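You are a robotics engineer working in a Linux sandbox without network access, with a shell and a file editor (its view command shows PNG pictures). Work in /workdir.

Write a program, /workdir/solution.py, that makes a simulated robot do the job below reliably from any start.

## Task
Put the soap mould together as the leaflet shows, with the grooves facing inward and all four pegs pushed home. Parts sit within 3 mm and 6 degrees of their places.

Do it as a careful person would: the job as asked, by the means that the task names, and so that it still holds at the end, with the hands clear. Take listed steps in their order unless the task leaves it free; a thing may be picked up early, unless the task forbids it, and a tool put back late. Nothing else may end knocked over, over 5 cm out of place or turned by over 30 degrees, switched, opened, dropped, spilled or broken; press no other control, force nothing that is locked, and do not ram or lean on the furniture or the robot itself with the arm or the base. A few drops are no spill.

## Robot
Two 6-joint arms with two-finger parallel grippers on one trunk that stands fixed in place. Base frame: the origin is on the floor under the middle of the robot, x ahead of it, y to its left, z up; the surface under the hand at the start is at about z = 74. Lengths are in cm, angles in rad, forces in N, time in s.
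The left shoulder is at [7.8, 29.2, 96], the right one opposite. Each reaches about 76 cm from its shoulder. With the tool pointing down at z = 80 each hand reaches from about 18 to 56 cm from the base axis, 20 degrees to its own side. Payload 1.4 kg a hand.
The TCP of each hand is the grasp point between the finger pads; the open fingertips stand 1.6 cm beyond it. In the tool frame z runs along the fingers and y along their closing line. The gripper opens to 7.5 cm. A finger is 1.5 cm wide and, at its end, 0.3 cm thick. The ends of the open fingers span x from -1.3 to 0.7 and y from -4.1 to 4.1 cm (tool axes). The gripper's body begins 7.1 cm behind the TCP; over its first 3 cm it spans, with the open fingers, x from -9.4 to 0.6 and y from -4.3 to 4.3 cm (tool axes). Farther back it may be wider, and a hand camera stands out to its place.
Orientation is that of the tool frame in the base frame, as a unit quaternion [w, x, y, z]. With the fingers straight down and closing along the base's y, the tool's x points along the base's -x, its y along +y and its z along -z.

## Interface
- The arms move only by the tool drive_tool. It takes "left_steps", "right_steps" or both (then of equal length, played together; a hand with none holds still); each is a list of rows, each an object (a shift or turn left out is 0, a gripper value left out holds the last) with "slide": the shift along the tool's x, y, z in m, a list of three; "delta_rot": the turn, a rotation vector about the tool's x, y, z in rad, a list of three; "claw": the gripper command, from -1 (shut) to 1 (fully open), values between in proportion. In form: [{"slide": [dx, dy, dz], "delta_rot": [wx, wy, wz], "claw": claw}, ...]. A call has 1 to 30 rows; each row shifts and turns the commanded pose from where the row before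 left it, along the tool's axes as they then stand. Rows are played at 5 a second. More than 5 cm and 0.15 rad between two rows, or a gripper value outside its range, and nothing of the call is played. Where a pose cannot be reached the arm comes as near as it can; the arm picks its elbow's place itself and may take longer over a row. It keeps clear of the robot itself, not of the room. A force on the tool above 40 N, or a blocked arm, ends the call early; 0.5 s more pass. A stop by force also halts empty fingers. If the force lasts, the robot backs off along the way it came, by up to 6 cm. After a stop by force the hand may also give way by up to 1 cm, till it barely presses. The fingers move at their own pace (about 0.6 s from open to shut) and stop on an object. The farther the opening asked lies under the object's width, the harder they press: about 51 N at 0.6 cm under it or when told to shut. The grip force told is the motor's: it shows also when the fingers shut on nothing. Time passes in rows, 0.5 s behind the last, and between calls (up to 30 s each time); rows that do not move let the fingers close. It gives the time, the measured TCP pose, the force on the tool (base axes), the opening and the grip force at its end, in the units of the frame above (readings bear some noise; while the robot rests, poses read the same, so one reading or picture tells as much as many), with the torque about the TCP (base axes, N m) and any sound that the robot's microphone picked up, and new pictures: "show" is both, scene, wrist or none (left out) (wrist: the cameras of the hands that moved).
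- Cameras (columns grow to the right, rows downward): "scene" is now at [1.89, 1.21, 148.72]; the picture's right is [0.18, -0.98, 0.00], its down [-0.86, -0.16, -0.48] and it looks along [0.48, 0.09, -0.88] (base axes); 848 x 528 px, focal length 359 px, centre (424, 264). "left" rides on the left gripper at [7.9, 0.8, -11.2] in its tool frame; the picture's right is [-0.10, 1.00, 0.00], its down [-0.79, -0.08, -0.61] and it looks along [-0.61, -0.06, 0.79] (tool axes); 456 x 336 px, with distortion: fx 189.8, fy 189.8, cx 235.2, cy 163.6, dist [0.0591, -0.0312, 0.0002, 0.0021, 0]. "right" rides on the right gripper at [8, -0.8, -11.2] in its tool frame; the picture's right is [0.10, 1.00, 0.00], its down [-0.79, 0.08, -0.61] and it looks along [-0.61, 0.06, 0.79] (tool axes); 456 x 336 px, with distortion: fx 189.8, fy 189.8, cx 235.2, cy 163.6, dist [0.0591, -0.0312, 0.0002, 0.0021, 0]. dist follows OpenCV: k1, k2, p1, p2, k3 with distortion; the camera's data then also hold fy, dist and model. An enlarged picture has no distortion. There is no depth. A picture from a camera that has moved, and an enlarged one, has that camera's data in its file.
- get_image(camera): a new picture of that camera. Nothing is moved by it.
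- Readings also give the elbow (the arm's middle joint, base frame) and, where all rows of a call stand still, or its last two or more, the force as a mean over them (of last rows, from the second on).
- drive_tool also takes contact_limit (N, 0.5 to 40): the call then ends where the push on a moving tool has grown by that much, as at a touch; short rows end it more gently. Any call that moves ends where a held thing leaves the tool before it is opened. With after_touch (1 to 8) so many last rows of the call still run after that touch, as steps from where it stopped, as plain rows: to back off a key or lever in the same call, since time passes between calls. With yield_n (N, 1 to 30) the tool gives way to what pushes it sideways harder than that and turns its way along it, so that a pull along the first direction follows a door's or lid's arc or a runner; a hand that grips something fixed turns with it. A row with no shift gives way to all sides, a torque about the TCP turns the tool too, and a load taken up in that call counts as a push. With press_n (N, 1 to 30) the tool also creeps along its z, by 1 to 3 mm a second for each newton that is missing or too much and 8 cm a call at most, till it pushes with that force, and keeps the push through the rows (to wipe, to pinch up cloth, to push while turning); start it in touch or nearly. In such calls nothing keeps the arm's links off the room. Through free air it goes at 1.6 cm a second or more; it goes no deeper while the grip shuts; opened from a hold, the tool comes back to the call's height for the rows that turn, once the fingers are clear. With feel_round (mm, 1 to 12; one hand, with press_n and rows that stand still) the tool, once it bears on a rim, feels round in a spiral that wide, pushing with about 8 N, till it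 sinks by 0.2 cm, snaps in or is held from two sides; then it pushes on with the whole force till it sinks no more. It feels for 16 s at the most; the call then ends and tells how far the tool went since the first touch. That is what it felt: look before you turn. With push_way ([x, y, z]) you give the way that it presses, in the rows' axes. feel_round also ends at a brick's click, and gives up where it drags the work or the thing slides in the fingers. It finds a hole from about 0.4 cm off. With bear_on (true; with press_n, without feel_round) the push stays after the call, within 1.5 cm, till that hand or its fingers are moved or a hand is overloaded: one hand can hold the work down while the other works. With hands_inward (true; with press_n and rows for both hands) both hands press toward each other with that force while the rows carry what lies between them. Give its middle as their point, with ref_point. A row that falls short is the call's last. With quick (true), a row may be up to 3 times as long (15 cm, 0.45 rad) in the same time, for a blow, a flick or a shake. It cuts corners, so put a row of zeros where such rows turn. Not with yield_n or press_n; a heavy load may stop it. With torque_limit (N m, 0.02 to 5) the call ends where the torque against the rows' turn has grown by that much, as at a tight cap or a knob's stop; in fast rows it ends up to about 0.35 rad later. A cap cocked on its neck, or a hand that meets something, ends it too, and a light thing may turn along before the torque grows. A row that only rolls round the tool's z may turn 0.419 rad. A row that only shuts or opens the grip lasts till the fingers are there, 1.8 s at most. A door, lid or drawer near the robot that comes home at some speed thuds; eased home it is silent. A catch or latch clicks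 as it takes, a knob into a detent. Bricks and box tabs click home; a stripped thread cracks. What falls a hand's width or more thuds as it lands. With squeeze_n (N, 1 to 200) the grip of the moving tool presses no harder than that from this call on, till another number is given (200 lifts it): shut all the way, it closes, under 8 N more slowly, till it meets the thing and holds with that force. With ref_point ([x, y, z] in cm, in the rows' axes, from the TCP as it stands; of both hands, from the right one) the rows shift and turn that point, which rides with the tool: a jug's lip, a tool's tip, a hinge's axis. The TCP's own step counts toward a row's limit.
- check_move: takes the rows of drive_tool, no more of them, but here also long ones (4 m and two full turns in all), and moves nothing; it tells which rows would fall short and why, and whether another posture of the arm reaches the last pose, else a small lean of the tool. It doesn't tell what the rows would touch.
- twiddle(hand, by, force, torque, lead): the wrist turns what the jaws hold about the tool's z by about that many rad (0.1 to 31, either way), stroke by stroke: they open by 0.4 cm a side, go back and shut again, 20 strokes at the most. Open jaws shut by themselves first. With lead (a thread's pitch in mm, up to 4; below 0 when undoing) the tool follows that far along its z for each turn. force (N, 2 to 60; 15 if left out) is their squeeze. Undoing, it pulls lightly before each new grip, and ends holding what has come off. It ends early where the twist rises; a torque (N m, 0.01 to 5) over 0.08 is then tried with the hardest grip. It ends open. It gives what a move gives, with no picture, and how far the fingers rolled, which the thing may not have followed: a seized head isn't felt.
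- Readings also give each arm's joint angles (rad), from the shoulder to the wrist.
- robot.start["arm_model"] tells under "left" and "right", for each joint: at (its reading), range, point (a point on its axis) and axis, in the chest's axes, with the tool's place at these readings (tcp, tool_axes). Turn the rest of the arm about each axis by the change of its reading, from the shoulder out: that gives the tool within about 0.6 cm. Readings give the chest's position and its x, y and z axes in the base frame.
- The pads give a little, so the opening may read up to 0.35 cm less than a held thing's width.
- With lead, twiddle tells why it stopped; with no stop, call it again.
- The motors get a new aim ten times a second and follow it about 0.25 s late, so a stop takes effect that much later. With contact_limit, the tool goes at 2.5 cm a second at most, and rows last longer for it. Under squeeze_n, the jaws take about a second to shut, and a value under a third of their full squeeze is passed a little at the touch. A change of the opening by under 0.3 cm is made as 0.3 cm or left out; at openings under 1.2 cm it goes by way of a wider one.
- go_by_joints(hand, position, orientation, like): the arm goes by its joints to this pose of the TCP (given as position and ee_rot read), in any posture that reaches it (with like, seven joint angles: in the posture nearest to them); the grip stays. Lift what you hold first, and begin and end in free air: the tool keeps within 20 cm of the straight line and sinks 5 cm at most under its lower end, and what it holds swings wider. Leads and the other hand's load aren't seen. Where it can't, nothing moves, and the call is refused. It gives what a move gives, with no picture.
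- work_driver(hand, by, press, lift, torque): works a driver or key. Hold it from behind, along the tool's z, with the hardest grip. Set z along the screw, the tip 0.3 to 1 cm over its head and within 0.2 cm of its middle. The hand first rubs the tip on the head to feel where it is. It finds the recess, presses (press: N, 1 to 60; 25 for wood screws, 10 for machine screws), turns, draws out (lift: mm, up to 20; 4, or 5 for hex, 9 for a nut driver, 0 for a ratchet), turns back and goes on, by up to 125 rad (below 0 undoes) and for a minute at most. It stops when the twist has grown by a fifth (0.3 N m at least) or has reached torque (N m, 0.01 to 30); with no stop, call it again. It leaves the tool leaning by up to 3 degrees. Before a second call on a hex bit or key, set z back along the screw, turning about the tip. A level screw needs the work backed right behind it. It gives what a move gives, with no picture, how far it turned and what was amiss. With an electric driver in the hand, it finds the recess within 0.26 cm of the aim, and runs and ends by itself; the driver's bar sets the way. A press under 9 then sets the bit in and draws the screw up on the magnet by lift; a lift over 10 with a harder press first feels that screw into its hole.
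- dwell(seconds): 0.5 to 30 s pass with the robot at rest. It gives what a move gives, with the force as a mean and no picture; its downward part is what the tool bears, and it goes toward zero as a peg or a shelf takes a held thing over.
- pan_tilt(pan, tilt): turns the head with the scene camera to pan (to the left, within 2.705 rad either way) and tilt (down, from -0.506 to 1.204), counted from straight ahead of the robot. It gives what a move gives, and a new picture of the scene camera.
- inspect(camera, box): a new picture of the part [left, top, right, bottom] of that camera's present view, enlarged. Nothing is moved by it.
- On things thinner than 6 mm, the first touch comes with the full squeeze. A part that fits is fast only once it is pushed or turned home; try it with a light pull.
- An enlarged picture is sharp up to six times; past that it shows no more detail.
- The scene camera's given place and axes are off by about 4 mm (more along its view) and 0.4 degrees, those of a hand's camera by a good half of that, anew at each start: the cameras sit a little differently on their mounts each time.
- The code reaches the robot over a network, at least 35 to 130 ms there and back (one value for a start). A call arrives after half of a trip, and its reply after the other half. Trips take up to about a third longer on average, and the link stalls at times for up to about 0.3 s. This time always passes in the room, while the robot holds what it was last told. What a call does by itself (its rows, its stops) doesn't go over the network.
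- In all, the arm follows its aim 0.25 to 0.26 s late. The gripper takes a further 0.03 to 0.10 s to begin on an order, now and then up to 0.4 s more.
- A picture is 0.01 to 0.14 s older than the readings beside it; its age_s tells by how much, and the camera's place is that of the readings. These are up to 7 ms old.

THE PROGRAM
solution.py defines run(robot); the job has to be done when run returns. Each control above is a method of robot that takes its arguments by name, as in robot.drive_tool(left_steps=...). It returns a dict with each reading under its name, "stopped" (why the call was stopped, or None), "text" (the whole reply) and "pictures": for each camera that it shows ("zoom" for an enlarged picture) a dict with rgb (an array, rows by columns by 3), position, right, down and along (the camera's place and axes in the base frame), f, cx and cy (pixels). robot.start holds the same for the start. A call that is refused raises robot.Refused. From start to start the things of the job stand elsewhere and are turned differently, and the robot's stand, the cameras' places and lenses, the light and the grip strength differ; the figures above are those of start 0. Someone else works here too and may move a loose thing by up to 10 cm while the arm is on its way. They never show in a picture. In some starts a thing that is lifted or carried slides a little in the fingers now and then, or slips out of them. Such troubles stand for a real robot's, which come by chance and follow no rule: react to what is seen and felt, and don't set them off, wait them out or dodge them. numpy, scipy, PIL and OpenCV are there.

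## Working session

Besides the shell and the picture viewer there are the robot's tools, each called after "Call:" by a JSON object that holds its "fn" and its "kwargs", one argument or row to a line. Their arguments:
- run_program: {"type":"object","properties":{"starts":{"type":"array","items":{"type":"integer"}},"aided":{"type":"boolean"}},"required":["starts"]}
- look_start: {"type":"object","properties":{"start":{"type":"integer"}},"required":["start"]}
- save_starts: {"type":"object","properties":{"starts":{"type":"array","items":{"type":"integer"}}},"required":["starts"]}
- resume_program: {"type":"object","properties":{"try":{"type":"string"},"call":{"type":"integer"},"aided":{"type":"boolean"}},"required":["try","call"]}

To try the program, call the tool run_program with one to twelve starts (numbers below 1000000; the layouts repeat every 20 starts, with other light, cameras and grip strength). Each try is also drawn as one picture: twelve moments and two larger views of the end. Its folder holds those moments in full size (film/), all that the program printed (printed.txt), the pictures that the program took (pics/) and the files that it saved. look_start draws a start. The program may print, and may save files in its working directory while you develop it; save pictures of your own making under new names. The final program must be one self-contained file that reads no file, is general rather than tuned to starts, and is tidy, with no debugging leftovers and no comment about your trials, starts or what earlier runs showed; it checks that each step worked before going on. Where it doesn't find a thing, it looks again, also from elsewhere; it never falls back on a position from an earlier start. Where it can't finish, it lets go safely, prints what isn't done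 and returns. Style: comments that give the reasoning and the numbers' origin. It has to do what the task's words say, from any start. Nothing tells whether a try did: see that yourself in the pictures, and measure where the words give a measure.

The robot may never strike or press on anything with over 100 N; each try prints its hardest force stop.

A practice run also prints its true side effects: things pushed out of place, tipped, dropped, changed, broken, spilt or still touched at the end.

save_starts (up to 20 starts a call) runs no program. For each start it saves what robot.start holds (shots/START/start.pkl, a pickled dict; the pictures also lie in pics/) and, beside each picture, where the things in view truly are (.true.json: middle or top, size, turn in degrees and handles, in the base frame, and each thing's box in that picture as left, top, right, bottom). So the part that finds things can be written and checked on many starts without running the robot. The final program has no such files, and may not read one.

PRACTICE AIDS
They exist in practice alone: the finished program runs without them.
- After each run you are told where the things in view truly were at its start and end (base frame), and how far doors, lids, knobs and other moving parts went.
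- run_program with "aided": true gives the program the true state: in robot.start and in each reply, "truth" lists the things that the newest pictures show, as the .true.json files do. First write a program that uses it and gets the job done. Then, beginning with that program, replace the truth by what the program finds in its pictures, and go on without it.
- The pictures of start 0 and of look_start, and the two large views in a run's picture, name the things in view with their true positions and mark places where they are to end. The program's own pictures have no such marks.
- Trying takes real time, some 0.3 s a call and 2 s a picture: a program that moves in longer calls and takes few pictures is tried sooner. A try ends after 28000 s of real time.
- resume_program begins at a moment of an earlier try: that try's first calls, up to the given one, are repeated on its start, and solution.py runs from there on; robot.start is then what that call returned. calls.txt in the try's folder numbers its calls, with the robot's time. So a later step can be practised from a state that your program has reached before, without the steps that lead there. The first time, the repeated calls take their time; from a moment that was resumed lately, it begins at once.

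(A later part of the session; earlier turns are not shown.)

```bash
cd /workdir && wc -l src/*.py && ls dev runs && cat src/a_geom.py src/b_shape.py src/c_parts.py
```

```text
  155 src/a_geom.py
  171 src/b_shape.py
  104 src/c_parts.py
  249 src/d_fit.py
   71 src/e_survey.py
  150 src/f_arm.py
  338 src/g_world.py
  250 src/h_plan.py
  336 src/i_hands.py
  174 src/j_job.py
 1998 total
dev:
__pycache__
ba.py
base0.py
build.py
cal0.py
cal1.py
cal2.py
chart0.py
chk.py
data.py
det0.py
det1.py
ed.py
fake.py
fing.py
hooks.py
job0.py
kin0.py
lay.py
lg.sh
lib.py
mont.py
ortho.py
ortho2.py
peg12.py
plan0.py
prog.py
pull0.py
replay.py
shapes_p.py
sysid.py
two.py
viz.py

runs:
002_start1
003_start0
004_start0
005_start0
006_start0
007_start0
008_start0
008_start1
008_start2
008_start3
008_start4
008_start5
008_start6
008_start7
008_start8
008_start9
009_start10
009_start11
009_start12
009_start13
009_start14
009_start15
009_start16
009_start17
009_start18
009_start19
010_start0
011_start0
012_start0
013_start0
014_start0
015_start0
016_start0
017_start21
017_start22
017_start23
017_start24
import collections
import contextlib
import copy
import functools
import itertools

import cv2
import numpy as np
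from scipy.spatial import ConvexHull, cKDTree
from scipy.spatial.transform import Rotation

# ---------------------------------------------------------------------------
# Poses. A pose is a 4x4 matrix, lengths are in cm, angles in rad.
# ---------------------------------------------------------------------------

DEG = np.pi / 180
UP = np.array([0.0, 0.0, 1.0])


def rot_x(a):
    c, s = np.cos(a), np.sin(a)
    return np.array([[1, 0, 0], [0, c, -s], [0, s, c]])


def rot_y(a):
    c, s = np.cos(a), np.sin(a)
    return np.array([[c, 0, s], [0, 1, 0], [-s, 0, c]])


def rot_z(a):
    c, s = np.cos(a), np.sin(a)
    return np.array([[c, -s, 0], [s, c, 0], [0, 0, 1]])


def rot_exp(v):
    return cv2.Rodrigues(np.asarray(v, float).reshape(3, 1))[0]


def rot_log(R):
    return Rotation.from_matrix(R).as_rotvec()


def pose(p=(0, 0, 0), R=None):
    T = np.eye(4)
    T[:3, 3] = p
    if R is not None:
        T[:3, :3] = R
    return T


def inv(T):
    return pose(-T[:3, :3].T @ T[:3, 3], T[:3, :3].T)


def apply(T, points):
    return np.asarray(points, float) @ T[:3, :3].T + T[:3, 3]


def shifted(T, d):
    """T moved by d along the room's axes; T may be an array of poses."""
    T = T.copy()
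    T[..., :3, 3] += d
    return T


def nudged(T, step):
    """T shifted by step[:3] and turned by step[3:] about its own origin, in the room's axes."""
    return pose(T[:3, 3] + step[:3], rot_exp(step[3:]) @ T[:3, :3])


def step_between(A, B):
    """The step with nudged(A, step) == B."""
    return np.r_[B[:3, 3] - A[:3, 3], rot_log(B[:3, :3] @ A[:3, :3].T)]


def apart(A, B):
    """Distance and angle between two poses."""
    step = step_between(A, B)
    return np.linalg.norm(step[:3]), np.linalg.norm(step[3:])


def yaw_of(T):
    return np.arctan2(T[1, 0], T[0, 0])


def tilt_of(T):
    return np.arccos(np.clip(T[2, 2], -1, 1))


def wrap(a):
    return (a + np.pi) % (2 * np.pi) - np.pi


def unit(v):
    v = np.asarray(v, float)
    return v / np.maximum(np.linalg.norm(v, axis=-1, keepdims=True), 1e-12)


# ---------------------------------------------------------------------------
# Arm kinematics. The link lengths are those of the robot's arm_model. Joints
# here are (heading, shoulder, elbow, wrist pitch, wrist side, roll), counted
# the same way for both arms.
# ---------------------------------------------------------------------------

ARM_ROOT = {"left": np.array([6.0, 30.0, 96.0]), "right": np.array([6.0, -30.0, 96.0])}
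SHOULDER_OUT, UPPER_ARM, WRIST_LINK = 2.0, 26.4, 7.4
FOREARM, FOREARM_BEND = np.hypot(24.5, 6.0), np.arctan2(6.0, 24.5)
WRIST_TO_TCP = np.array([4.4, 0.0, 16.63])
JOINT_LOW = np.array([-2.583, -1.535, FOREARM_BEND, -1.535, -1.535, -2.059])
JOINT_HIGH = np.array([2.583, 2.059, 3.054, 1.535, 1.535, 2.059])


def arm_frames(side, q):
    """Frames of the upper arm, forearm, wrist link and TCP."""
    heading = rot_z(q[0])
    upper = pose(ARM_ROOT[side] + heading[:, 0] * SHOULDER_OUT, heading @ rot_y(q[1]))
    fore = upper @ pose([0, 0, UPPER_ARM], rot_y(q[2] - FOREARM_BEND))
    wrist = fore @ pose([0, 0, FOREARM], rot_y(q[3] + FOREARM_BEND))
    tool = wrist @ pose([0, 0, WRIST_LINK], rot_x(q[4]) @ rot_z(q[5])) @ pose(WRIST_TO_TCP)
    return upper, fore, wrist, tool


def tool_pose(side, q):
    return arm_frames(side, q)[3]


def joints_for(side, T):
    """Elbow-up joint angles for one TCP pose or an array of them; NaN beyond the arm's length."""
    R = T[..., :3, :3]
    x, y, z = np.moveaxis(T[..., :3, 3] - R @ WRIST_TO_TCP - ARM_ROOT[side], -1, 0)
    heading = np.arctan2(y, x)
    c, s = np.cos(heading)[..., None], np.sin(heading)[..., None]
    ahead, across = c * R[..., 0, :] + s * R[..., 1, :], c * R[..., 1, :] - s * R[..., 0, :]
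    aside = -np.arcsin(np.clip(across[..., 2], -1, 1))
    pitch = np.arctan2(ahead[..., 2], R[..., 2, 2]) % (2 * np.pi)
    roll = np.arctan2(across[..., 0], across[..., 1])
    out = np.hypot(x, y) - SHOULDER_OUT - WRIST_LINK * np.sin(pitch)
    up = z - WRIST_LINK * np.cos(pitch)
    with np.errstate(invalid="ignore"):
        bend = np.arccos((out**2 + up**2 - UPPER_ARM**2 - FOREARM**2) / (2 * UPPER_ARM * FOREARM))
    shoulder = np.arctan2(out, up) - np.arctan2(FOREARM * np.sin(bend), UPPER_ARM + FOREARM * np.cos(bend))
    elbow = bend + FOREARM_BEND
    return np.stack([heading, shoulder, elbow, pitch - shoulder - elbow, aside, roll], -1)


def joint_margin(q, least_bend=0.2):
    """How far the nearest joint is from its end; the nearly straight elbow counts as an end."""
    room = np.minimum(q - JOINT_LOW, JOINT_HIGH - q)
    room[..., 2] = np.minimum(0.5 * (q[..., 2] - JOINT_LOW[2] - least_bend), room[..., 2])
    return np.nan_to_num(room.min(-1), nan=-1.0)


def downward(heading, pitch):
    """Tool axes with x toward heading and the fingers down; pitch swings the fingertips away from x."""
    return rot_z(heading) @ rot_x(np.pi) @ rot_y(-pitch)
# ---------------------------------------------------------------------------
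# Shapes: convex pieces (for lines of sight and clearance) and sharp edges
# (for matching with pictures).
# ---------------------------------------------------------------------------

UNKNOWN, TABLE, RED_WOOD, PALE_WOOD, BROWN_WOOD, DARK_WOOD, WHITE, RACK_WOOD, ROBOT, HOLE = range(10)


def box(x0, x1, y0, y1, z0, z1):
    return np.sort([[x0, y0, z0], [x1, y1, z1]], axis=0).astype(float)


def corners(b):
    return np.array(list(itertools.product(*b.T)))


def ring(x, y, z, r, n=12):
    a = np.arange(n) * 2 * np.pi / n
    return np.c_[x + r * np.cos(a), y + r * np.sin(a), np.full(n, z)]


class Shape:
    def __init__(self, material):
        self.material = material
        self.hulls, self.edges, self.rims, self.rounds, self.recesses = [], [], [], [], []

    def blocks(self, solid, cuts=(), shaded=True):
        """Add boxes with boxes cut out of them. Cuts lie in the shade unless told otherwise."""
        every = np.array(list(solid) + list(cuts))
        grid = [np.unique(every[:, :, k].round(4)) for k in range(3)]
        mid = np.stack(np.meshgrid(*[(g[1:] + g[:-1]) / 2 for g in grid], indexing="ij"), -1)

        def within(boxes):
            return sum((((mid > b[0]) & (mid < b[1])).all(-1) for b in boxes), np.zeros(mid.shape[:3])) > 0

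        full = within(solid) & ~within(cuts)
        for axis in range(3):
            # A grid line is an edge where one or three of the four cells round it are filled.
            b, c = [k for k in range(3) if k != axis]
            cells = np.pad(full.transpose(b, c, axis), 1).astype(int)
            sharp = (cells[1:, 1:] + cells[:-1, 1:] + cells[1:, :-1] + cells[:-1, :-1]) % 2
            change = np.diff(sharp, axis=2)
            for (i, j, first), (_, _, last) in zip(np.argwhere(change > 0), np.argwhere(change < 0)):
                ends = np.zeros((2, 3))
                ends[:, b], ends[:, c], ends[:, axis] = grid[b][i], grid[c][j], grid[axis][[first, last]]
                self.edges.append(ends)
        todo = full.copy()
        while todo.any():
            low = np.argwhere(todo)[0]
            high = low + 1
            for axis in (2, 0, 1):
                grow = np.eye(3, dtype=int)[axis]
                while high[axis] < full.shape[axis] and full[tuple(map(slice, low, high + grow))].all():
                    high = high + grow
            todo[tuple(map(slice, low, high))] = False
            self.hulls.append(corners(np.array([[g[i] for g, i in zip(grid, end)] for end in (low, high)])))
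        if shaded:
            self.recesses += list(cuts)
        return self

    def hull(self, points):
        self.hulls.append(np.asarray(points, float))
        return self

    def loop(self, points, into=None):
        (self.edges if into is None else into).extend(np.stack([points, np.roll(points, -1, 0)], 1))
        return self

    def turned(self, x, y, profile, creases=()):
        """Add an upright turned piece from (z, radius) pairs; creases lists the pairs that show as circles."""
        for (z0, r0), (z1, r1) in zip(profile, profile[1:]):
            if z1 > z0:
                self.hull(np.vstack([ring(x, y, z0, r0 * 1.01), ring(x, y, z1, r1 * 1.01)]))
                self.rounds.append((x, y, z0, z1, r0, r1))
        for k in creases:
            self.loop(ring(x, y, profile[k][0], profile[k][1] * 1.03))
        return self

    def bore(self, x, y, z, r):
        """Add the rim of a round hole in an upper face."""
        return self.loop(ring(x, y, z, r * 1.03), self.rims)

    def done(self):
        planes = [np.unique(ConvexHull(h).equations.round(4), axis=0) for h in self.hulls]
        most = max(map(len, planes))
        self.planes = np.array([np.vstack([p] + [p[:1]] * (most - len(p))) for p in planes], np.float32)
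        self.vertices = np.vstack(self.hulls)
        self.bounds = np.array([self.vertices.min(0), self.vertices.max(0)])
        # Long edges are cut up, so that the part in view can be picked out, and are sampled more thinly.
        pieces, sparse = [], []
        for a, b in self.edges:
            n = int(np.linalg.norm(b - a) / 1.5) + 1
            stops = np.linspace(a, b, n + 1)
            pieces += list(np.stack([stops[:-1], stops[1:]], 1))
            sparse += [n > 4] * n
        self.segments = np.array(pieces + self.rims).reshape(-1, 2, 3)
        self.sparse = np.array(sparse + [False] * len(self.rims), bool)
        self.is_rim = np.arange(len(self.segments)) >= len(pieces)
        # Points along the edges, some 5 mm apart, for telling how near other things come.
        along = [self.segments[:, 0] + share * (self.segments[:, 1] - self.segments[:, 0]) for share in (1 / 3, 2 / 3, 1)]
        points = np.vstack([self.vertices] + along)
        self.points = points[np.unique((points / 0.25).round(), axis=0, return_index=True)[1]]
        return self

    def outline(self, eye):
        """All edges, with the contour lines of the turned pieces as seen from eye."""
        lines = []
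        for x, y, z0, z1, r0, r1 in self.rounds:
            to_eye = eye[:2] - [x, y]
            slope = (r1 - r0) / (z1 - z0)
            c = (r0 + slope * (eye[2] - z0)) / max(np.hypot(*to_eye), 1e-6)
            if abs(c) < 0.9:
                for a in np.arctan2(to_eye[1], to_eye[0]) + np.array([-1, 1]) * np.arccos(c):
                    lines.append([[x + r * np.cos(a), y + r * np.sin(a), z] for z, r in ((z0, r0), (z1, r1))])
        no = np.zeros(len(lines), bool)
        return np.vstack([self.segments, np.reshape(lines, (-1, 2, 3))]), np.r_[self.sparse, no], np.r_[self.is_rim, no]

    def cast(self, eye, rays):
        """Distance along each unit ray to this shape (inf for a miss) and the normal there."""
        reach, normal = np.full(len(rays), np.inf), np.zeros((len(rays), 3))
        with np.errstate(divide="ignore", invalid="ignore"):
            t = (self.bounds[:, None] - eye) / rays
            near = np.flatnonzero(np.maximum(t.min(0).max(1), 0) <= t.max(0).min(1))
            if not len(near):
                return reach, normal
            n = self.planes[..., :3].transpose(1, 0, 2)
            slope = n @ rays[near].T.astype(np.float32)
            t = (-(n @ eye + self.planes[..., 3].T))[..., None].astype(np.float32) / slope
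        entering = np.where(slope < 0, t, -np.inf)
        enter, leave = entering.max(0), np.where(slope >= 0, t, np.inf).min(0)
        enter[~((enter < leave) & (enter > 0))] = np.inf
        piece, each = enter.argmin(0), np.arange(len(near))
        reach[near] = enter[piece, each]
        normal[near] = self.planes[piece, entering[:, piece, each].argmax(0), :3]
        return reach, normal

    def gap(self, points):
        """Distance of points from the shape, on the low side near corners; negative inside."""
        if not len(points):
            return np.zeros(0)
        planes = self.planes.transpose(1, 0, 2)
        return (planes[..., :3] @ points.T.astype(np.float32) + planes[..., 3:]).max(0).min(0)

    def in_recess(self, points):
        inside = np.zeros(len(points), bool)
        for b in self.recesses:
            inside |= ((points > b[0] - 0.01) & (points < b[1] + 0.01)).all(1)
        return inside


class Node:
    """A frame that rides on a parent: a part, a hand, a camera or a link of an arm."""

    def __init__(self, name, local, shape=None, parent=None):
        self.name, self.local, self.shape, self.parent = name, local, shape, parent

    @property
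    def pose(self):
        return self.local if self.parent is None else self.parent.pose @ self.local

    @pose.setter
    def pose(self, T):
        self.local = T if self.parent is None else inv(self.parent.pose) @ T

    def ride_on(self, parent):
        T = self.pose
        self.parent = parent
        self.pose = T

    def chain(self):
        return [self] + ([] if self.parent is None else self.parent.chain())
# ---------------------------------------------------------------------------
# The parts. Each has x along its length, grooves facing +y and its origin in
# the middle of its underside. The sizes were measured by fitting these models
# to enlarged pictures.
# ---------------------------------------------------------------------------

BASE_TOP, POCKET_DEPTH = 1.8, 0.6
END_X, SIDE_Y = 12.92, 8.1             # middles of the mounted end and side boards
LONG_Y, SHORT_X = (-2.555, 2.555), (-7.368, -2.456, 2.456, 7.368)
PEG_Y, DOWEL_Y = 9.32, 5.1
TENON_TOP = 4.08                       # above the end board's underside
RACK_FLOOR, BLOCK_FLOOR, BLOCK_TOP = 0.6, 0.5, 2.75
SHORT_SLOTS, LONG_SLOTS = (-5.55, -1.85, 1.85, 5.55), (-2.1, 2.1)
BOTH = (-1, 1)


def end_board():
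    shape = Shape(PALE_WOOD).blocks(
        [box(-7.41, 7.41, -0.9, 0.9, 0, 5.58), box(-10.59, 10.59, -0.9, 0.9, 2.1, TENON_TOP)],
        [box(x - 0.325, x + 0.325, 0.5, 1, -1, 6) for x in LONG_Y])
    for s in BOTH:
        root = corners(box(s * 10.59, s * 10.59, -0.9, 0.9, 2.1, TENON_TOP))[[0, 1, 3, 2]]
        tip = corners(box(s * 11, s * 11, -0.68, 0.68, 2.31, 3.87))[[0, 1, 3, 2]]
        shape.hull(np.vstack([root, tip])).loop(tip).edges.extend(np.stack([root, tip], 1))
        shape.bore(s * PEG_Y, 0, TENON_TOP, 0.5)
        shape.turned(s * DOWEL_Y, 0, [(5.58, 0.42), (6.6, 0.42), (7.2, 0.25)], [2])
    return shape.done()


def rack(length, slots):
    width = slots[-1] + 1.58
    return Shape(RACK_WOOD).blocks([box(-length / 2, length / 2, -width, width, 0, 1.95)],
                                   [box(-9, 9, y - 0.37, y + 0.37, RACK_FLOOR, 3) for y in slots]).done()


def peg_block():
    shape = Shape(RACK_WOOD).blocks([box(-1.8, 1.8, -7, 7, 0, BLOCK_TOP)])
    for y in SHORT_SLOTS:
        shape.bore(0, y, BLOCK_TOP, 0.55)
    return shape.done()


SHAPES = {
    "base": Shape(RED_WOOD).blocks(
        [box(-16.5, 16.5, -11.5, 11.5, 0, BASE_TOP)],
        [box(s * END_X - 0.96, s * END_X + 0.96, -7.49, 7.49, BASE_TOP - POCKET_DEPTH, 2) for s in BOTH]).done(),
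    "end board": end_board(),
    "side board": Shape(BROWN_WOOD).blocks(
        [box(-15.5, 15.5, -0.7, 0.7, 0, 5)],
        [box(x - 0.325, x + 0.325, 0.3, 1, -1, 6) for x in SHORT_X]
        + [box(s * END_X - 0.99, s * END_X + 0.99, -1, 1, 1.42, 3.6) for s in BOTH]).done(),
    "peg": Shape(DARK_WOOD).turned(
        0, 0, [(0, 0.24), (0.55, 0.425), (5.6, 0.425), (5.6, 0.8), (7.19, 0.8), (7.4, 0.6)], [0, 3, 5]).done(),
    "long divider": Shape(WHITE).blocks(
        [box(-12.3, 12.3, -0.25, 0.25, 0, 5)], [box(x - 0.35, x + 0.35, -1, 1, 2.43, 6) for x in SHORT_X], False).done(),
    "short divider": Shape(WHITE).blocks(
        [box(-7.7, 7.7, -0.25, 0.25, 0, 5)], [box(x - 0.35, x + 0.35, -1, 1, -1, 2.57) for x in LONG_Y], False).done(),
    "batten": Shape(DARK_WOOD).blocks([box(-14.5, 14.5, -1, 1, 0, 1.3)])
    .bore(-END_X, 0, 1.3, 0.49).bore(END_X, 0, 1.3, 0.49).done(),
    "long rack": rack(14, LONG_SLOTS),
    "short rack": rack(10, SHORT_SLOTS),
    "peg block": peg_block(),
}


# ---------------------------------------------------------------------------
# The robot's own shape, read off pictures of it: good to a millimetre at the
# fingertips and to about a centimetre up the arm.
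# ---------------------------------------------------------------------------

FINGER_FRONT = 0.67
FINGER_SECTIONS = (   # z, back edge in x, thickness
    (1.6, -0.39, 0.28), (0.6, -1.36, 0.47), (-0.6, -2.21, 0.65), (-2.0, -3.11, 1.13),
    (-4.3, -6.3, 2.15), (-5.4, -9.4, 2.5), (-7.2, -9.4, 2.5))


def finger(side):
    """One finger, with its pad in the plane y = 0 and its back toward side * y."""
    shape = Shape(ROBOT)
    cuts = [corners(box(back, FINGER_FRONT, 0, side * thick, z, z)) for z, back, thick in FINGER_SECTIONS]
    for a, b in zip(cuts, cuts[1:]):
        shape.hull(np.vstack([a, b]))
    # Its outline as the hand's camera sees it: down the outer front edge, round the tip, up the pad's back edge.
    near_tip = FINGER_SECTIONS[:4]
    outline = np.array([(FINGER_FRONT, side * thick, z) for z, _, thick in near_tip[::-1]]
                       + [(FINGER_FRONT, 0, near_tip[0][0])] + [(back, 0, z) for z, back, _ in near_tip])
    shape.edges.extend(np.stack([outline[:-1], outline[1:]], 1))
    return shape.done()


def link(*boxes):
    shape = Shape(ROBOT)
    for b in boxes:
        shape.hull(corners(b))
    return shape


FINGERS = {side: finger(side) for side in BOTH}
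PALM = link(box(-9.4, 0.7, -4.3, 4.3, -9.2, -6.3), box(7, 9.9, -2.1, 2.1, -13.2, -10.2),
            box(-2, 8, -1.5, 1.5, -12.7, -11.4), box(-9.4, -6, -2, 2, -11.5, -9)
            ).hull(np.vstack([ring(-4.4, 0, -9, 3.1, 8), ring(-4.4, 0, -17, 3.1, 8)])).done()
WRIST = link(box(-4, 4, -4.2, 4.2, -3.8, 10.5), box(-9.5, -4, -3.4, 3.4, 2, 11)).done()
FOREARM_LINK = link(box(-4.5, 4.5, -3.8, 3.8, 4, FOREARM), box(-6, 5, -5.5, 5.5, -4.5, 7)).done()
UPPER_LINK = link(box(-4, 4, -5, 5, -4, UPPER_ARM)).done()
```

```bash
cd /workdir && cat src/d_fit.py src/e_survey.py
```

```text
# ---------------------------------------------------------------------------
# Measuring poses: the edges of the models are laid over pictures and the
# frames in doubt are moved until they match.
# ---------------------------------------------------------------------------

# Each material's colour on a level face relative to the table top, as (brightness, red over green,
# yellow over blue) in log units, and the spread of these. Measured in pictures from all three cameras.
TINTS = np.array([
    [0.00, 0.00, 0.00],     # unknown
    [-0.25, 0.02, 0.02],    # table, which is shaded next to the parts
    [-0.34, 0.49, 0.45],    # base
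    [0.05, 0.32, 0.37],     # end boards
    [-0.32, 0.40, 0.47],    # side boards
    [-0.52, 0.38, 0.32],    # pegs and battens
    [0.32, 0.15, 0.05],     # dividers
    [-0.30, 0.27, 0.31],    # racks
    [-0.60, 0.15, 0.00],    # grippers
    [-0.90, 0.33, 0.35],    # holes
])
TINT_SPREAD = np.array([
    [9.0, 9.0, 9.0], [0.5, 0.07, 0.09], [0.3, 0.09, 0.13], [0.3, 0.09, 0.13], [0.35, 0.09, 0.14],
    [0.3, 0.10, 0.13], [0.35, 0.07, 0.09], [0.4, 0.09, 0.13], [0.45, 0.07, 0.1], [0.7, 0.3, 0.3]])
WALL_SHADE, RECESS_SHADE = -0.48, -0.38   # the light comes from above
TABLE_Z = 74.0


def tint_of(rgb):
    r, g, b = np.moveaxis(np.log(np.asarray(rgb, np.float32) + 12), -1, 0)
    return np.stack([(r + g + b) / 3, r - g, (r + g) / 2 - b], -1)


def table_tint(rgb):
    """Tint of the green table top in a picture, or None if too little of it shows."""
    tint = tint_of(cv2.blur(rgb, (3, 3))[::4, ::4]).reshape(-1, 3)
    green = tint[(tint[:, 1] < -0.07) & (tint[:, 1] > -0.35) & (abs(tint[:, 1] * 0.4 + tint[:, 2] + 0.06) < 0.16)]
    if len(green) < 0.04 * len(tint):
        return None
    return np.median(green[green[:, 0] >= np.percentile(green[:, 0], 30)], axis=0)


class View:
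    """A picture without distortion and the frame of the camera that took it. `table` is the tint of the table top,
    and `bare` tells at which points of its plane that is to be expected."""

    def __init__(self, picture, camera, table, bare):
        self.camera, self.table, self.bare, self.rgb = camera, table, bare, picture["rgb"]
        self.f = picture["f"]
        self.centre = np.array([picture["cx"], picture["cy"]]) - 0.5
        self.size = np.array(self.rgb.shape[1::-1])
        self.smooth = cv2.GaussianBlur(self.rgb.astype(np.float32), (0, 0), 0.6)

    def pixels(self, points):
        """Pixels and depths of points in the room."""
        local = apply(inv(self.camera.pose), points)
        return local[..., :2] / np.maximum(local[..., 2:], 1e-3) * self.f + self.centre, local[..., 2]

    def rays(self, uv):
        return unit(np.c_[(uv - self.centre) / self.f, np.ones(len(uv))]) @ self.camera.pose[:3, :3].T

    def shows(self, uv, border=3):
        return ((uv > border) & (uv < self.size - 1 - border)).all(-1)

    def colours(self, uv):
        return cv2.remap(self.smooth, uv.astype(np.float32), None, cv2.INTER_LINEAR, borderMode=cv2.BORDER_REPLICATE)


def look_along(eye, rays, things):
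    """What the rays from eye meet: distance, material and how much it lies in the shade."""
    with np.errstate(divide="ignore"):
        reach = np.where(rays[:, 2] < 0, (TABLE_Z - eye[2]) / rays[:, 2], np.inf)
    material = np.where(reach < 150, TABLE, UNKNOWN)
    normal, shade = np.tile(UP, (len(rays), 1)), np.zeros(len(rays))
    for thing in things:
        T = thing.pose
        own_eye, own_rays = apply(inv(T), eye), rays @ T[:3, :3]
        t, n = thing.shape.cast(own_eye, own_rays)
        hit = np.flatnonzero(t < reach)
        reach[hit], normal[hit], material[hit] = t[hit], n[hit] @ T[:3, :3].T, thing.shape.material
        shade[hit] = RECESS_SHADE * thing.shape.in_recess(own_eye + own_rays[hit] * t[hit, None])
    return reach, material, normal, shade + WALL_SHADE * (1 - np.clip(normal[:, 2], 0, 1))


class Marks:
    """Points on the visible model edges in one view, with the picture's edges found across each."""

    PEAKS = 4

    def __init__(self, view, parts, things, spacing):
        self.view, self.parts = view, parts
        eye = view.camera.pose[:3, 3]
        rows = [self._sample(part, k, eye, spacing) for k, part in enumerate(parts)]
        points, along, rim, owner = (np.concatenate(column) for column in zip(*rows))
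        uv, depth = view.pixels(points)
        across = along[:, ::-1] * [1, -1]
        rays = view.rays(np.vstack([uv, uv - 1.8 * across, uv + 1.8 * across]))
        found = reach, material, _, _ = look_along(eye, rays, things)
        material[(material == TABLE) & ~view.bare(eye + rays * np.minimum(reach, 200)[:, None])] = UNKNOWN
        reach, material, normal, shade = (a.reshape(3, len(uv), *a.shape[1:]) for a in found)
        distance = np.linalg.norm(points - eye, axis=1)
        material[2, rim] = HOLE
        differs = (material[1] != material[2]) | ((normal[1] * normal[2]).sum(1) < 0.9) | (shade[1] != shade[2])
        differs |= abs(reach[1] - reach[2]) > 1.5
        own = np.array([part.shape.material for part in parts])[owner]
        # The robot's model is rough, so edges that run beside it are left out.
        keep = (reach[0] > distance - 0.2) & differs & ((material != ROBOT).all(0) | (own == ROBOT))
        keep &= (reach[1:] > distance - 1.0).all(0)
        self.points, self.uv, self.depth, self.owner = points[keep], uv[keep], depth[keep], owner[keep]
        self.across, self.material, self.shade = across[keep], material[1:, keep], shade[1:, keep]

    def _sample(self, part, k, eye, spacing):
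        T = part.pose
        segments, sparse, rim = part.shape.outline(apply(inv(T), eye))
        segments = apply(T, segments)
        uv, depth = self.view.pixels(segments)
        length = np.linalg.norm(uv[:, 1] - uv[:, 0], axis=1)
        good = (depth.min(1) > 2) & self.view.shows(uv, -20).any(1) & (length > 1.5)
        count = np.where(good, np.maximum(np.round(length / spacing / (1 + sparse)), 1), 0).astype(int)
        index = np.repeat(np.arange(len(count)), count)
        share = (np.arange(len(index)) - (np.cumsum(count) - count)[index] + 0.5) / count[index]
        points = segments[index, 0] + share[:, None] * (segments[index, 1] - segments[index, 0])
        inside = self.view.shows(self.view.pixels(points)[0])
        index = index[inside]
        along = unit(uv[index, 1] - uv[index, 0])
        return points[inside], along, rim[index], np.full(len(index), k)

    def slopes(self, free):
        """Pixels across each edge per step of each free frame, in that frame's own axes."""
        view = self.view
        R = view.camera.pose[:3, :3]
        lean = ((self.uv - view.centre) * self.across).sum(1) / view.f
        pull = np.c_[self.across, -lean] @ R.T * (view.f / self.depth)[:, None]
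        J = np.zeros((len(pull), 6 * len(free)))
        for k, node in enumerate(free):
            moves = np.array([node in part.chain() for part in self.parts], float)[self.owner]
            moves -= node in view.camera.chain()
            if moves.any():
                T = node.pose
                own = pull @ T[:3, :3] * moves[:, None]
                J[:, 6 * k:6 * k + 6] = np.c_[own, np.cross(apply(inv(T), self.points), own)]
        return J

    def search(self, radii):
        """Find the best edges within so many pixels across each mark: offsets and how well they suit."""
        if not len(radii):
            self.offset = self.suits = np.zeros((0, self.PEAKS))
            return
        radius = int(radii.max())
        steps = np.arange(-radius - 3, radius + 4)
        line = self.uv[:, None] + steps[:, None] * self.across[:, None]
        along = self.across[:, None, ::-1] * [1, -1]
        colour = sum(self.view.colours(line + k * along) for k in (-1.2, 0, 1.2)) / 3
        change = np.linalg.norm(colour[:, 2:] - colour[:, :-2], axis=2)[:, 1:-1]
        before, here, after = change[:, :-2], change[:, 1:-1], change[:, 2:]
        tint = tint_of(colour) - self.view.table
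        sides = tint[:, 1:-5], tint[:, 5:-1]
        contrast = here / (colour[:, 3:-3].mean(2) + 30)
        suits = contrast**2 / (contrast**2 + 0.09**2) * ((here > before) & (here >= after))
        for seen, material, shade in zip(sides, self.material, self.shade):
            expected = TINTS[material] + shade[:, None] * [1, 0, 0]
            off = (((seen - expected[:, None]) / TINT_SPREAD[material][:, None]) ** 2).sum(2)
            suits *= 0.08 + 0.92 * np.exp(-0.25 * off)
        # Within one material only the shading tells the sides apart, and it tells which is darker.
        darker = np.sign(self.shade[0] - self.shade[1]) * (self.material[0] == self.material[1])
        darker = np.where(self.material[1] == HOLE, 1, darker)
        suits *= np.where(darker[:, None] * (sides[0][..., 0] - sides[1][..., 0]) < 0, 0.15, 1)
        suits *= self.view.shows(line[:, 3:-3], 2) & (abs(steps[3:-3]) <= radii[:, None])
        best = np.argsort(-suits, axis=1)[:, :self.PEAKS]
        a, b, c, self.suits = (np.take_along_axis(v, best, 1) for v in (before, here, after, suits))
        self.offset = best - radius + np.clip(0.5 * (c - a) / np.maximum(2 * b - a - c, 1e-3), -0.5, 0.5)

    def support(self):
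        """For each mark, how good an edge lies right under it (0 to 1)."""
        return (self.suits * np.exp(-0.5 * (self.offset / 1.0) ** 2)).max(1, initial=0)


def own_step(A, B):
    D = inv(A) @ B
    return np.r_[D[:3, 3], rot_log(D[:3, :3])]


class Fit:
    """Moves the frames in `doubt` until the parts' edges match the views.

    doubt maps each frame to its spread along and about its own axes. Afterwards the fit tells how
    well each part is borne out by the pictures.
    """

    EDGE_PX = 0.7       # scatter of a found edge about its model
    SHARED = 6.0        # neighbouring marks share their errors, so they count for less than they number
    STRAY = 0.12        # weight of "no edge here" beside the edges found

    def __init__(self, views, parts, things, doubt, starts=1, rounds=3, spacing=6):
        self.views, self.parts, self.things, self.free = views, parts, things, list(doubt)
        self.prior = [node.local for node in self.free]
        self.spread = np.concatenate([np.broadcast_to(doubt[node], 6) for node in self.free])
        self.spacing, self.random = spacing, np.random.default_rng(0)
        for k in range(rounds):
            self._round(0.4**k if k < rounds - 1 else 0.0, starts if k < 2 and k < rounds - 1 else 1)
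        self._mark(0.0)

    def _blur(self, J, width):
        """How far each mark may be off, in pixels, when the doubts are narrowed to this share."""
        return width * np.sqrt(J**2 @ self.spread**2)

    def _mark(self, width):
        self.marks = [Marks(view, self.parts, self.things, self.spacing) for view in self.views]
        slopes = [marks.slopes(self.free) for marks in self.marks]
        for marks, J in zip(self.marks, slopes):
            marks.search(np.minimum(2.4 * self._blur(J, width) + 4, 48))
        return np.vstack(slopes)

    def _round(self, width, starts):
        J = self._mark(width)
        offset = np.vstack([marks.offset for marks in self.marks]).astype(np.float32)
        suits = np.vstack([marks.suits for marks in self.marks]).astype(np.float32)
        drift = np.concatenate([own_step(T, node.local) for T, node in zip(self.prior, self.free)])
        stiffness = self.spread**-2.0
        first = np.minimum(self._blur(J, width) * (0.7 if starts == 1 else 0.35), 10)

        def settle(steps):
            for narrowing in (1, 0.75, 0.55, 0.4, 0.27, 0.17, 0.1, 0, 0):
                # Each mark is drawn softly to the edges near it; "near" narrows as the fit settles.
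                scatter = (self.EDGE_PX**2 + (first * narrowing) ** 2).astype(np.float32)
                miss = offset - (steps @ J.T).astype(np.float32)[..., None]
                weight = suits * np.exp(miss**2 * (-0.5 / scatter[:, None]))
                total = weight.sum(2)
                scale = 1 / ((total + self.STRAY) * scatter * self.SHARED)
                normal = (J.T * (total * scale)[:, None]) @ J + np.diag(stiffness)
                pull = ((weight * miss).sum(2) * scale) @ J - (steps + drift) * stiffness
                steps = steps + np.linalg.solve(normal, pull[..., None])[..., 0]
            merit = np.log(total + self.STRAY).sum(1) / self.SHARED - 0.5 * (steps + drift) ** 2 @ stiffness
            return steps[merit.argmax()]

        # Random starts seldom suit many frames at once, so those in much doubt are then tried one by one.
        alone = [mask for mask in np.repeat(np.eye(len(self.free)), 6, axis=1)[1:]
                 if starts > 1 and self._blur(J * mask, width).max(initial=0) > 4]
        best = np.zeros(len(drift))
        for mask, count in [(1, starts)] + [(mask, min(starts, 14)) for mask in alone]:
            tries = self.random.normal(size=(count, len(drift))) * self.spread * width * mask
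            tries[0] = 0
            best = settle(best + tries)
        for node, step in zip(self.free, best.reshape(-1, 6)):
            node.local = node.local @ pose(step[:3], rot_exp(step[3:]))

    def support(self, *parts):
        """Mean support and number of the visible marks of these parts, or of all."""
        owners = [k for k, part in enumerate(self.parts) if part in parts or not parts]
        found = np.concatenate([marks.support()[np.isin(marks.owner, owners)] for marks in self.marks])
        return (found.mean() if len(found) else 0.0), len(found)
# ---------------------------------------------------------------------------
# Searching the table in the pictures of the head camera.
# ---------------------------------------------------------------------------

class TableMap:
    """The head camera's pictures, redrawn as if seen from straight above."""

    PX = 4                                  # pixels per cm
    LOW, HIGH = np.array([12.0, -64.0]), np.array([92.0, 94.0])

    def __init__(self, views):
        self.views, self.layers = views, {}
        self.xy = np.stack(np.meshgrid(*[np.arange(a, b, 1 / self.PX) for a, b in zip(self.LOW, self.HIGH)],
                                       indexing="ij"), -1)

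    def tints(self, height):
        """Tints relative to the table top. Faces at this height above it show in their true places."""
        if height not in self.layers:
            points = np.dstack([self.xy, np.full(self.xy.shape[:2], TABLE_Z + height)])
            layer, inmost = np.zeros(points.shape, np.float32), np.zeros(points.shape[:2])
            for view in self.views:
                uv = view.pixels(points)[0].astype(np.float32)
                border = np.minimum(uv, view.size - 1 - uv).min(-1)
                use = border > inmost
                seen = cv2.remap(cv2.GaussianBlur(view.rgb, (0, 0), 1.0), uv, None, cv2.INTER_LINEAR)
                layer[use], inmost[use] = tint_of(seen[use]) - view.table, border[use]
            self.layers[height] = layer
        return self.layers[height]

    def likeness(self, height, material):
        off = (((self.tints(height) - TINTS[material]) / TINT_SPREAD[material]) ** 2).sum(-1)
        return np.exp(-0.25 * off).astype(np.float32)

    @functools.lru_cache(maxsize=8)
    def rectangles(self, length, width, height, material):
        """The likeliest places (x, y, yaw) of a level face of this size and material, best first."""
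        layer = np.dstack([self.tints(height) * np.float32([1, 3, 2]), self.likeness(height, material)])
        long, wide = length * self.PX, width * self.PX
        middle = np.array(layer.shape[1::-1]) / 2

        def edges(image, dx, dy):
            square = cv2.transform(cv2.Sobel(image, cv2.CV_32F, dx, dy, scale=0.25) ** 2, np.float32([[1, 1, 1, 0]]))
            return square / (square + 0.2**2)

        def moved(image, dx, dy):
            return cv2.warpAffine(image, np.float32([[1, 0, dx], [0, 1, dy]]), image.shape[::-1])

        found = []
        for yaw in np.arange(0, 180, 2) * DEG:
            # Turned so that the face's length runs along the rows, its sides and ends are sums over boxes.
            R = np.array([[np.sin(yaw), np.cos(yaw)], [np.cos(yaw), -np.sin(yaw)]])
            size = (2 * abs(R) @ middle).astype(int)
            turned = cv2.warpAffine(layer, np.c_[R, size / 2 - R @ middle], tuple(size))
            ends, sides = edges(turned, 1, 0), edges(turned, 0, 1)
            sides = np.maximum(cv2.blur(sides - 0.5 * ends, (int(long) | 1, 1)), 0)
            ends = cv2.blur(ends, (3, int(wide) | 1))
            score = cv2.blur(turned[..., 3], (int(long) | 1, max(int(wide) - 2, 0) | 1))
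            score *= np.sqrt((moved(sides, 0, wide / 2) + 0.05) * (moved(sides, 0, -wide / 2) + 0.05))
            score *= 0.5 + moved(ends, long / 2, 0) + moved(ends, -long / 2, 0)
            peaks = np.argwhere((score == cv2.dilate(score, np.ones((5, 9)))) & (score > 0.05))
            places = ((peaks[:, ::-1] - size / 2) @ R + middle)[:, ::-1] / self.PX + self.LOW
            found += [(s, *p, yaw) for s, p in zip(score[tuple(peaks.T)], places)]
        kept = []
        for _, x, y, yaw in sorted(found, reverse=True):
            place = pose([x, y, TABLE_Z], rot_z(yaw))
            gaps = [abs(apply(inv(other), place[:3, 3])) for other in kept]
            if not any(gap[0] < 2.5 and gap[1] < 0.8 for gap in gaps):
                kept.append(place)
            if len(kept) == 12:
                break
        return kept
```

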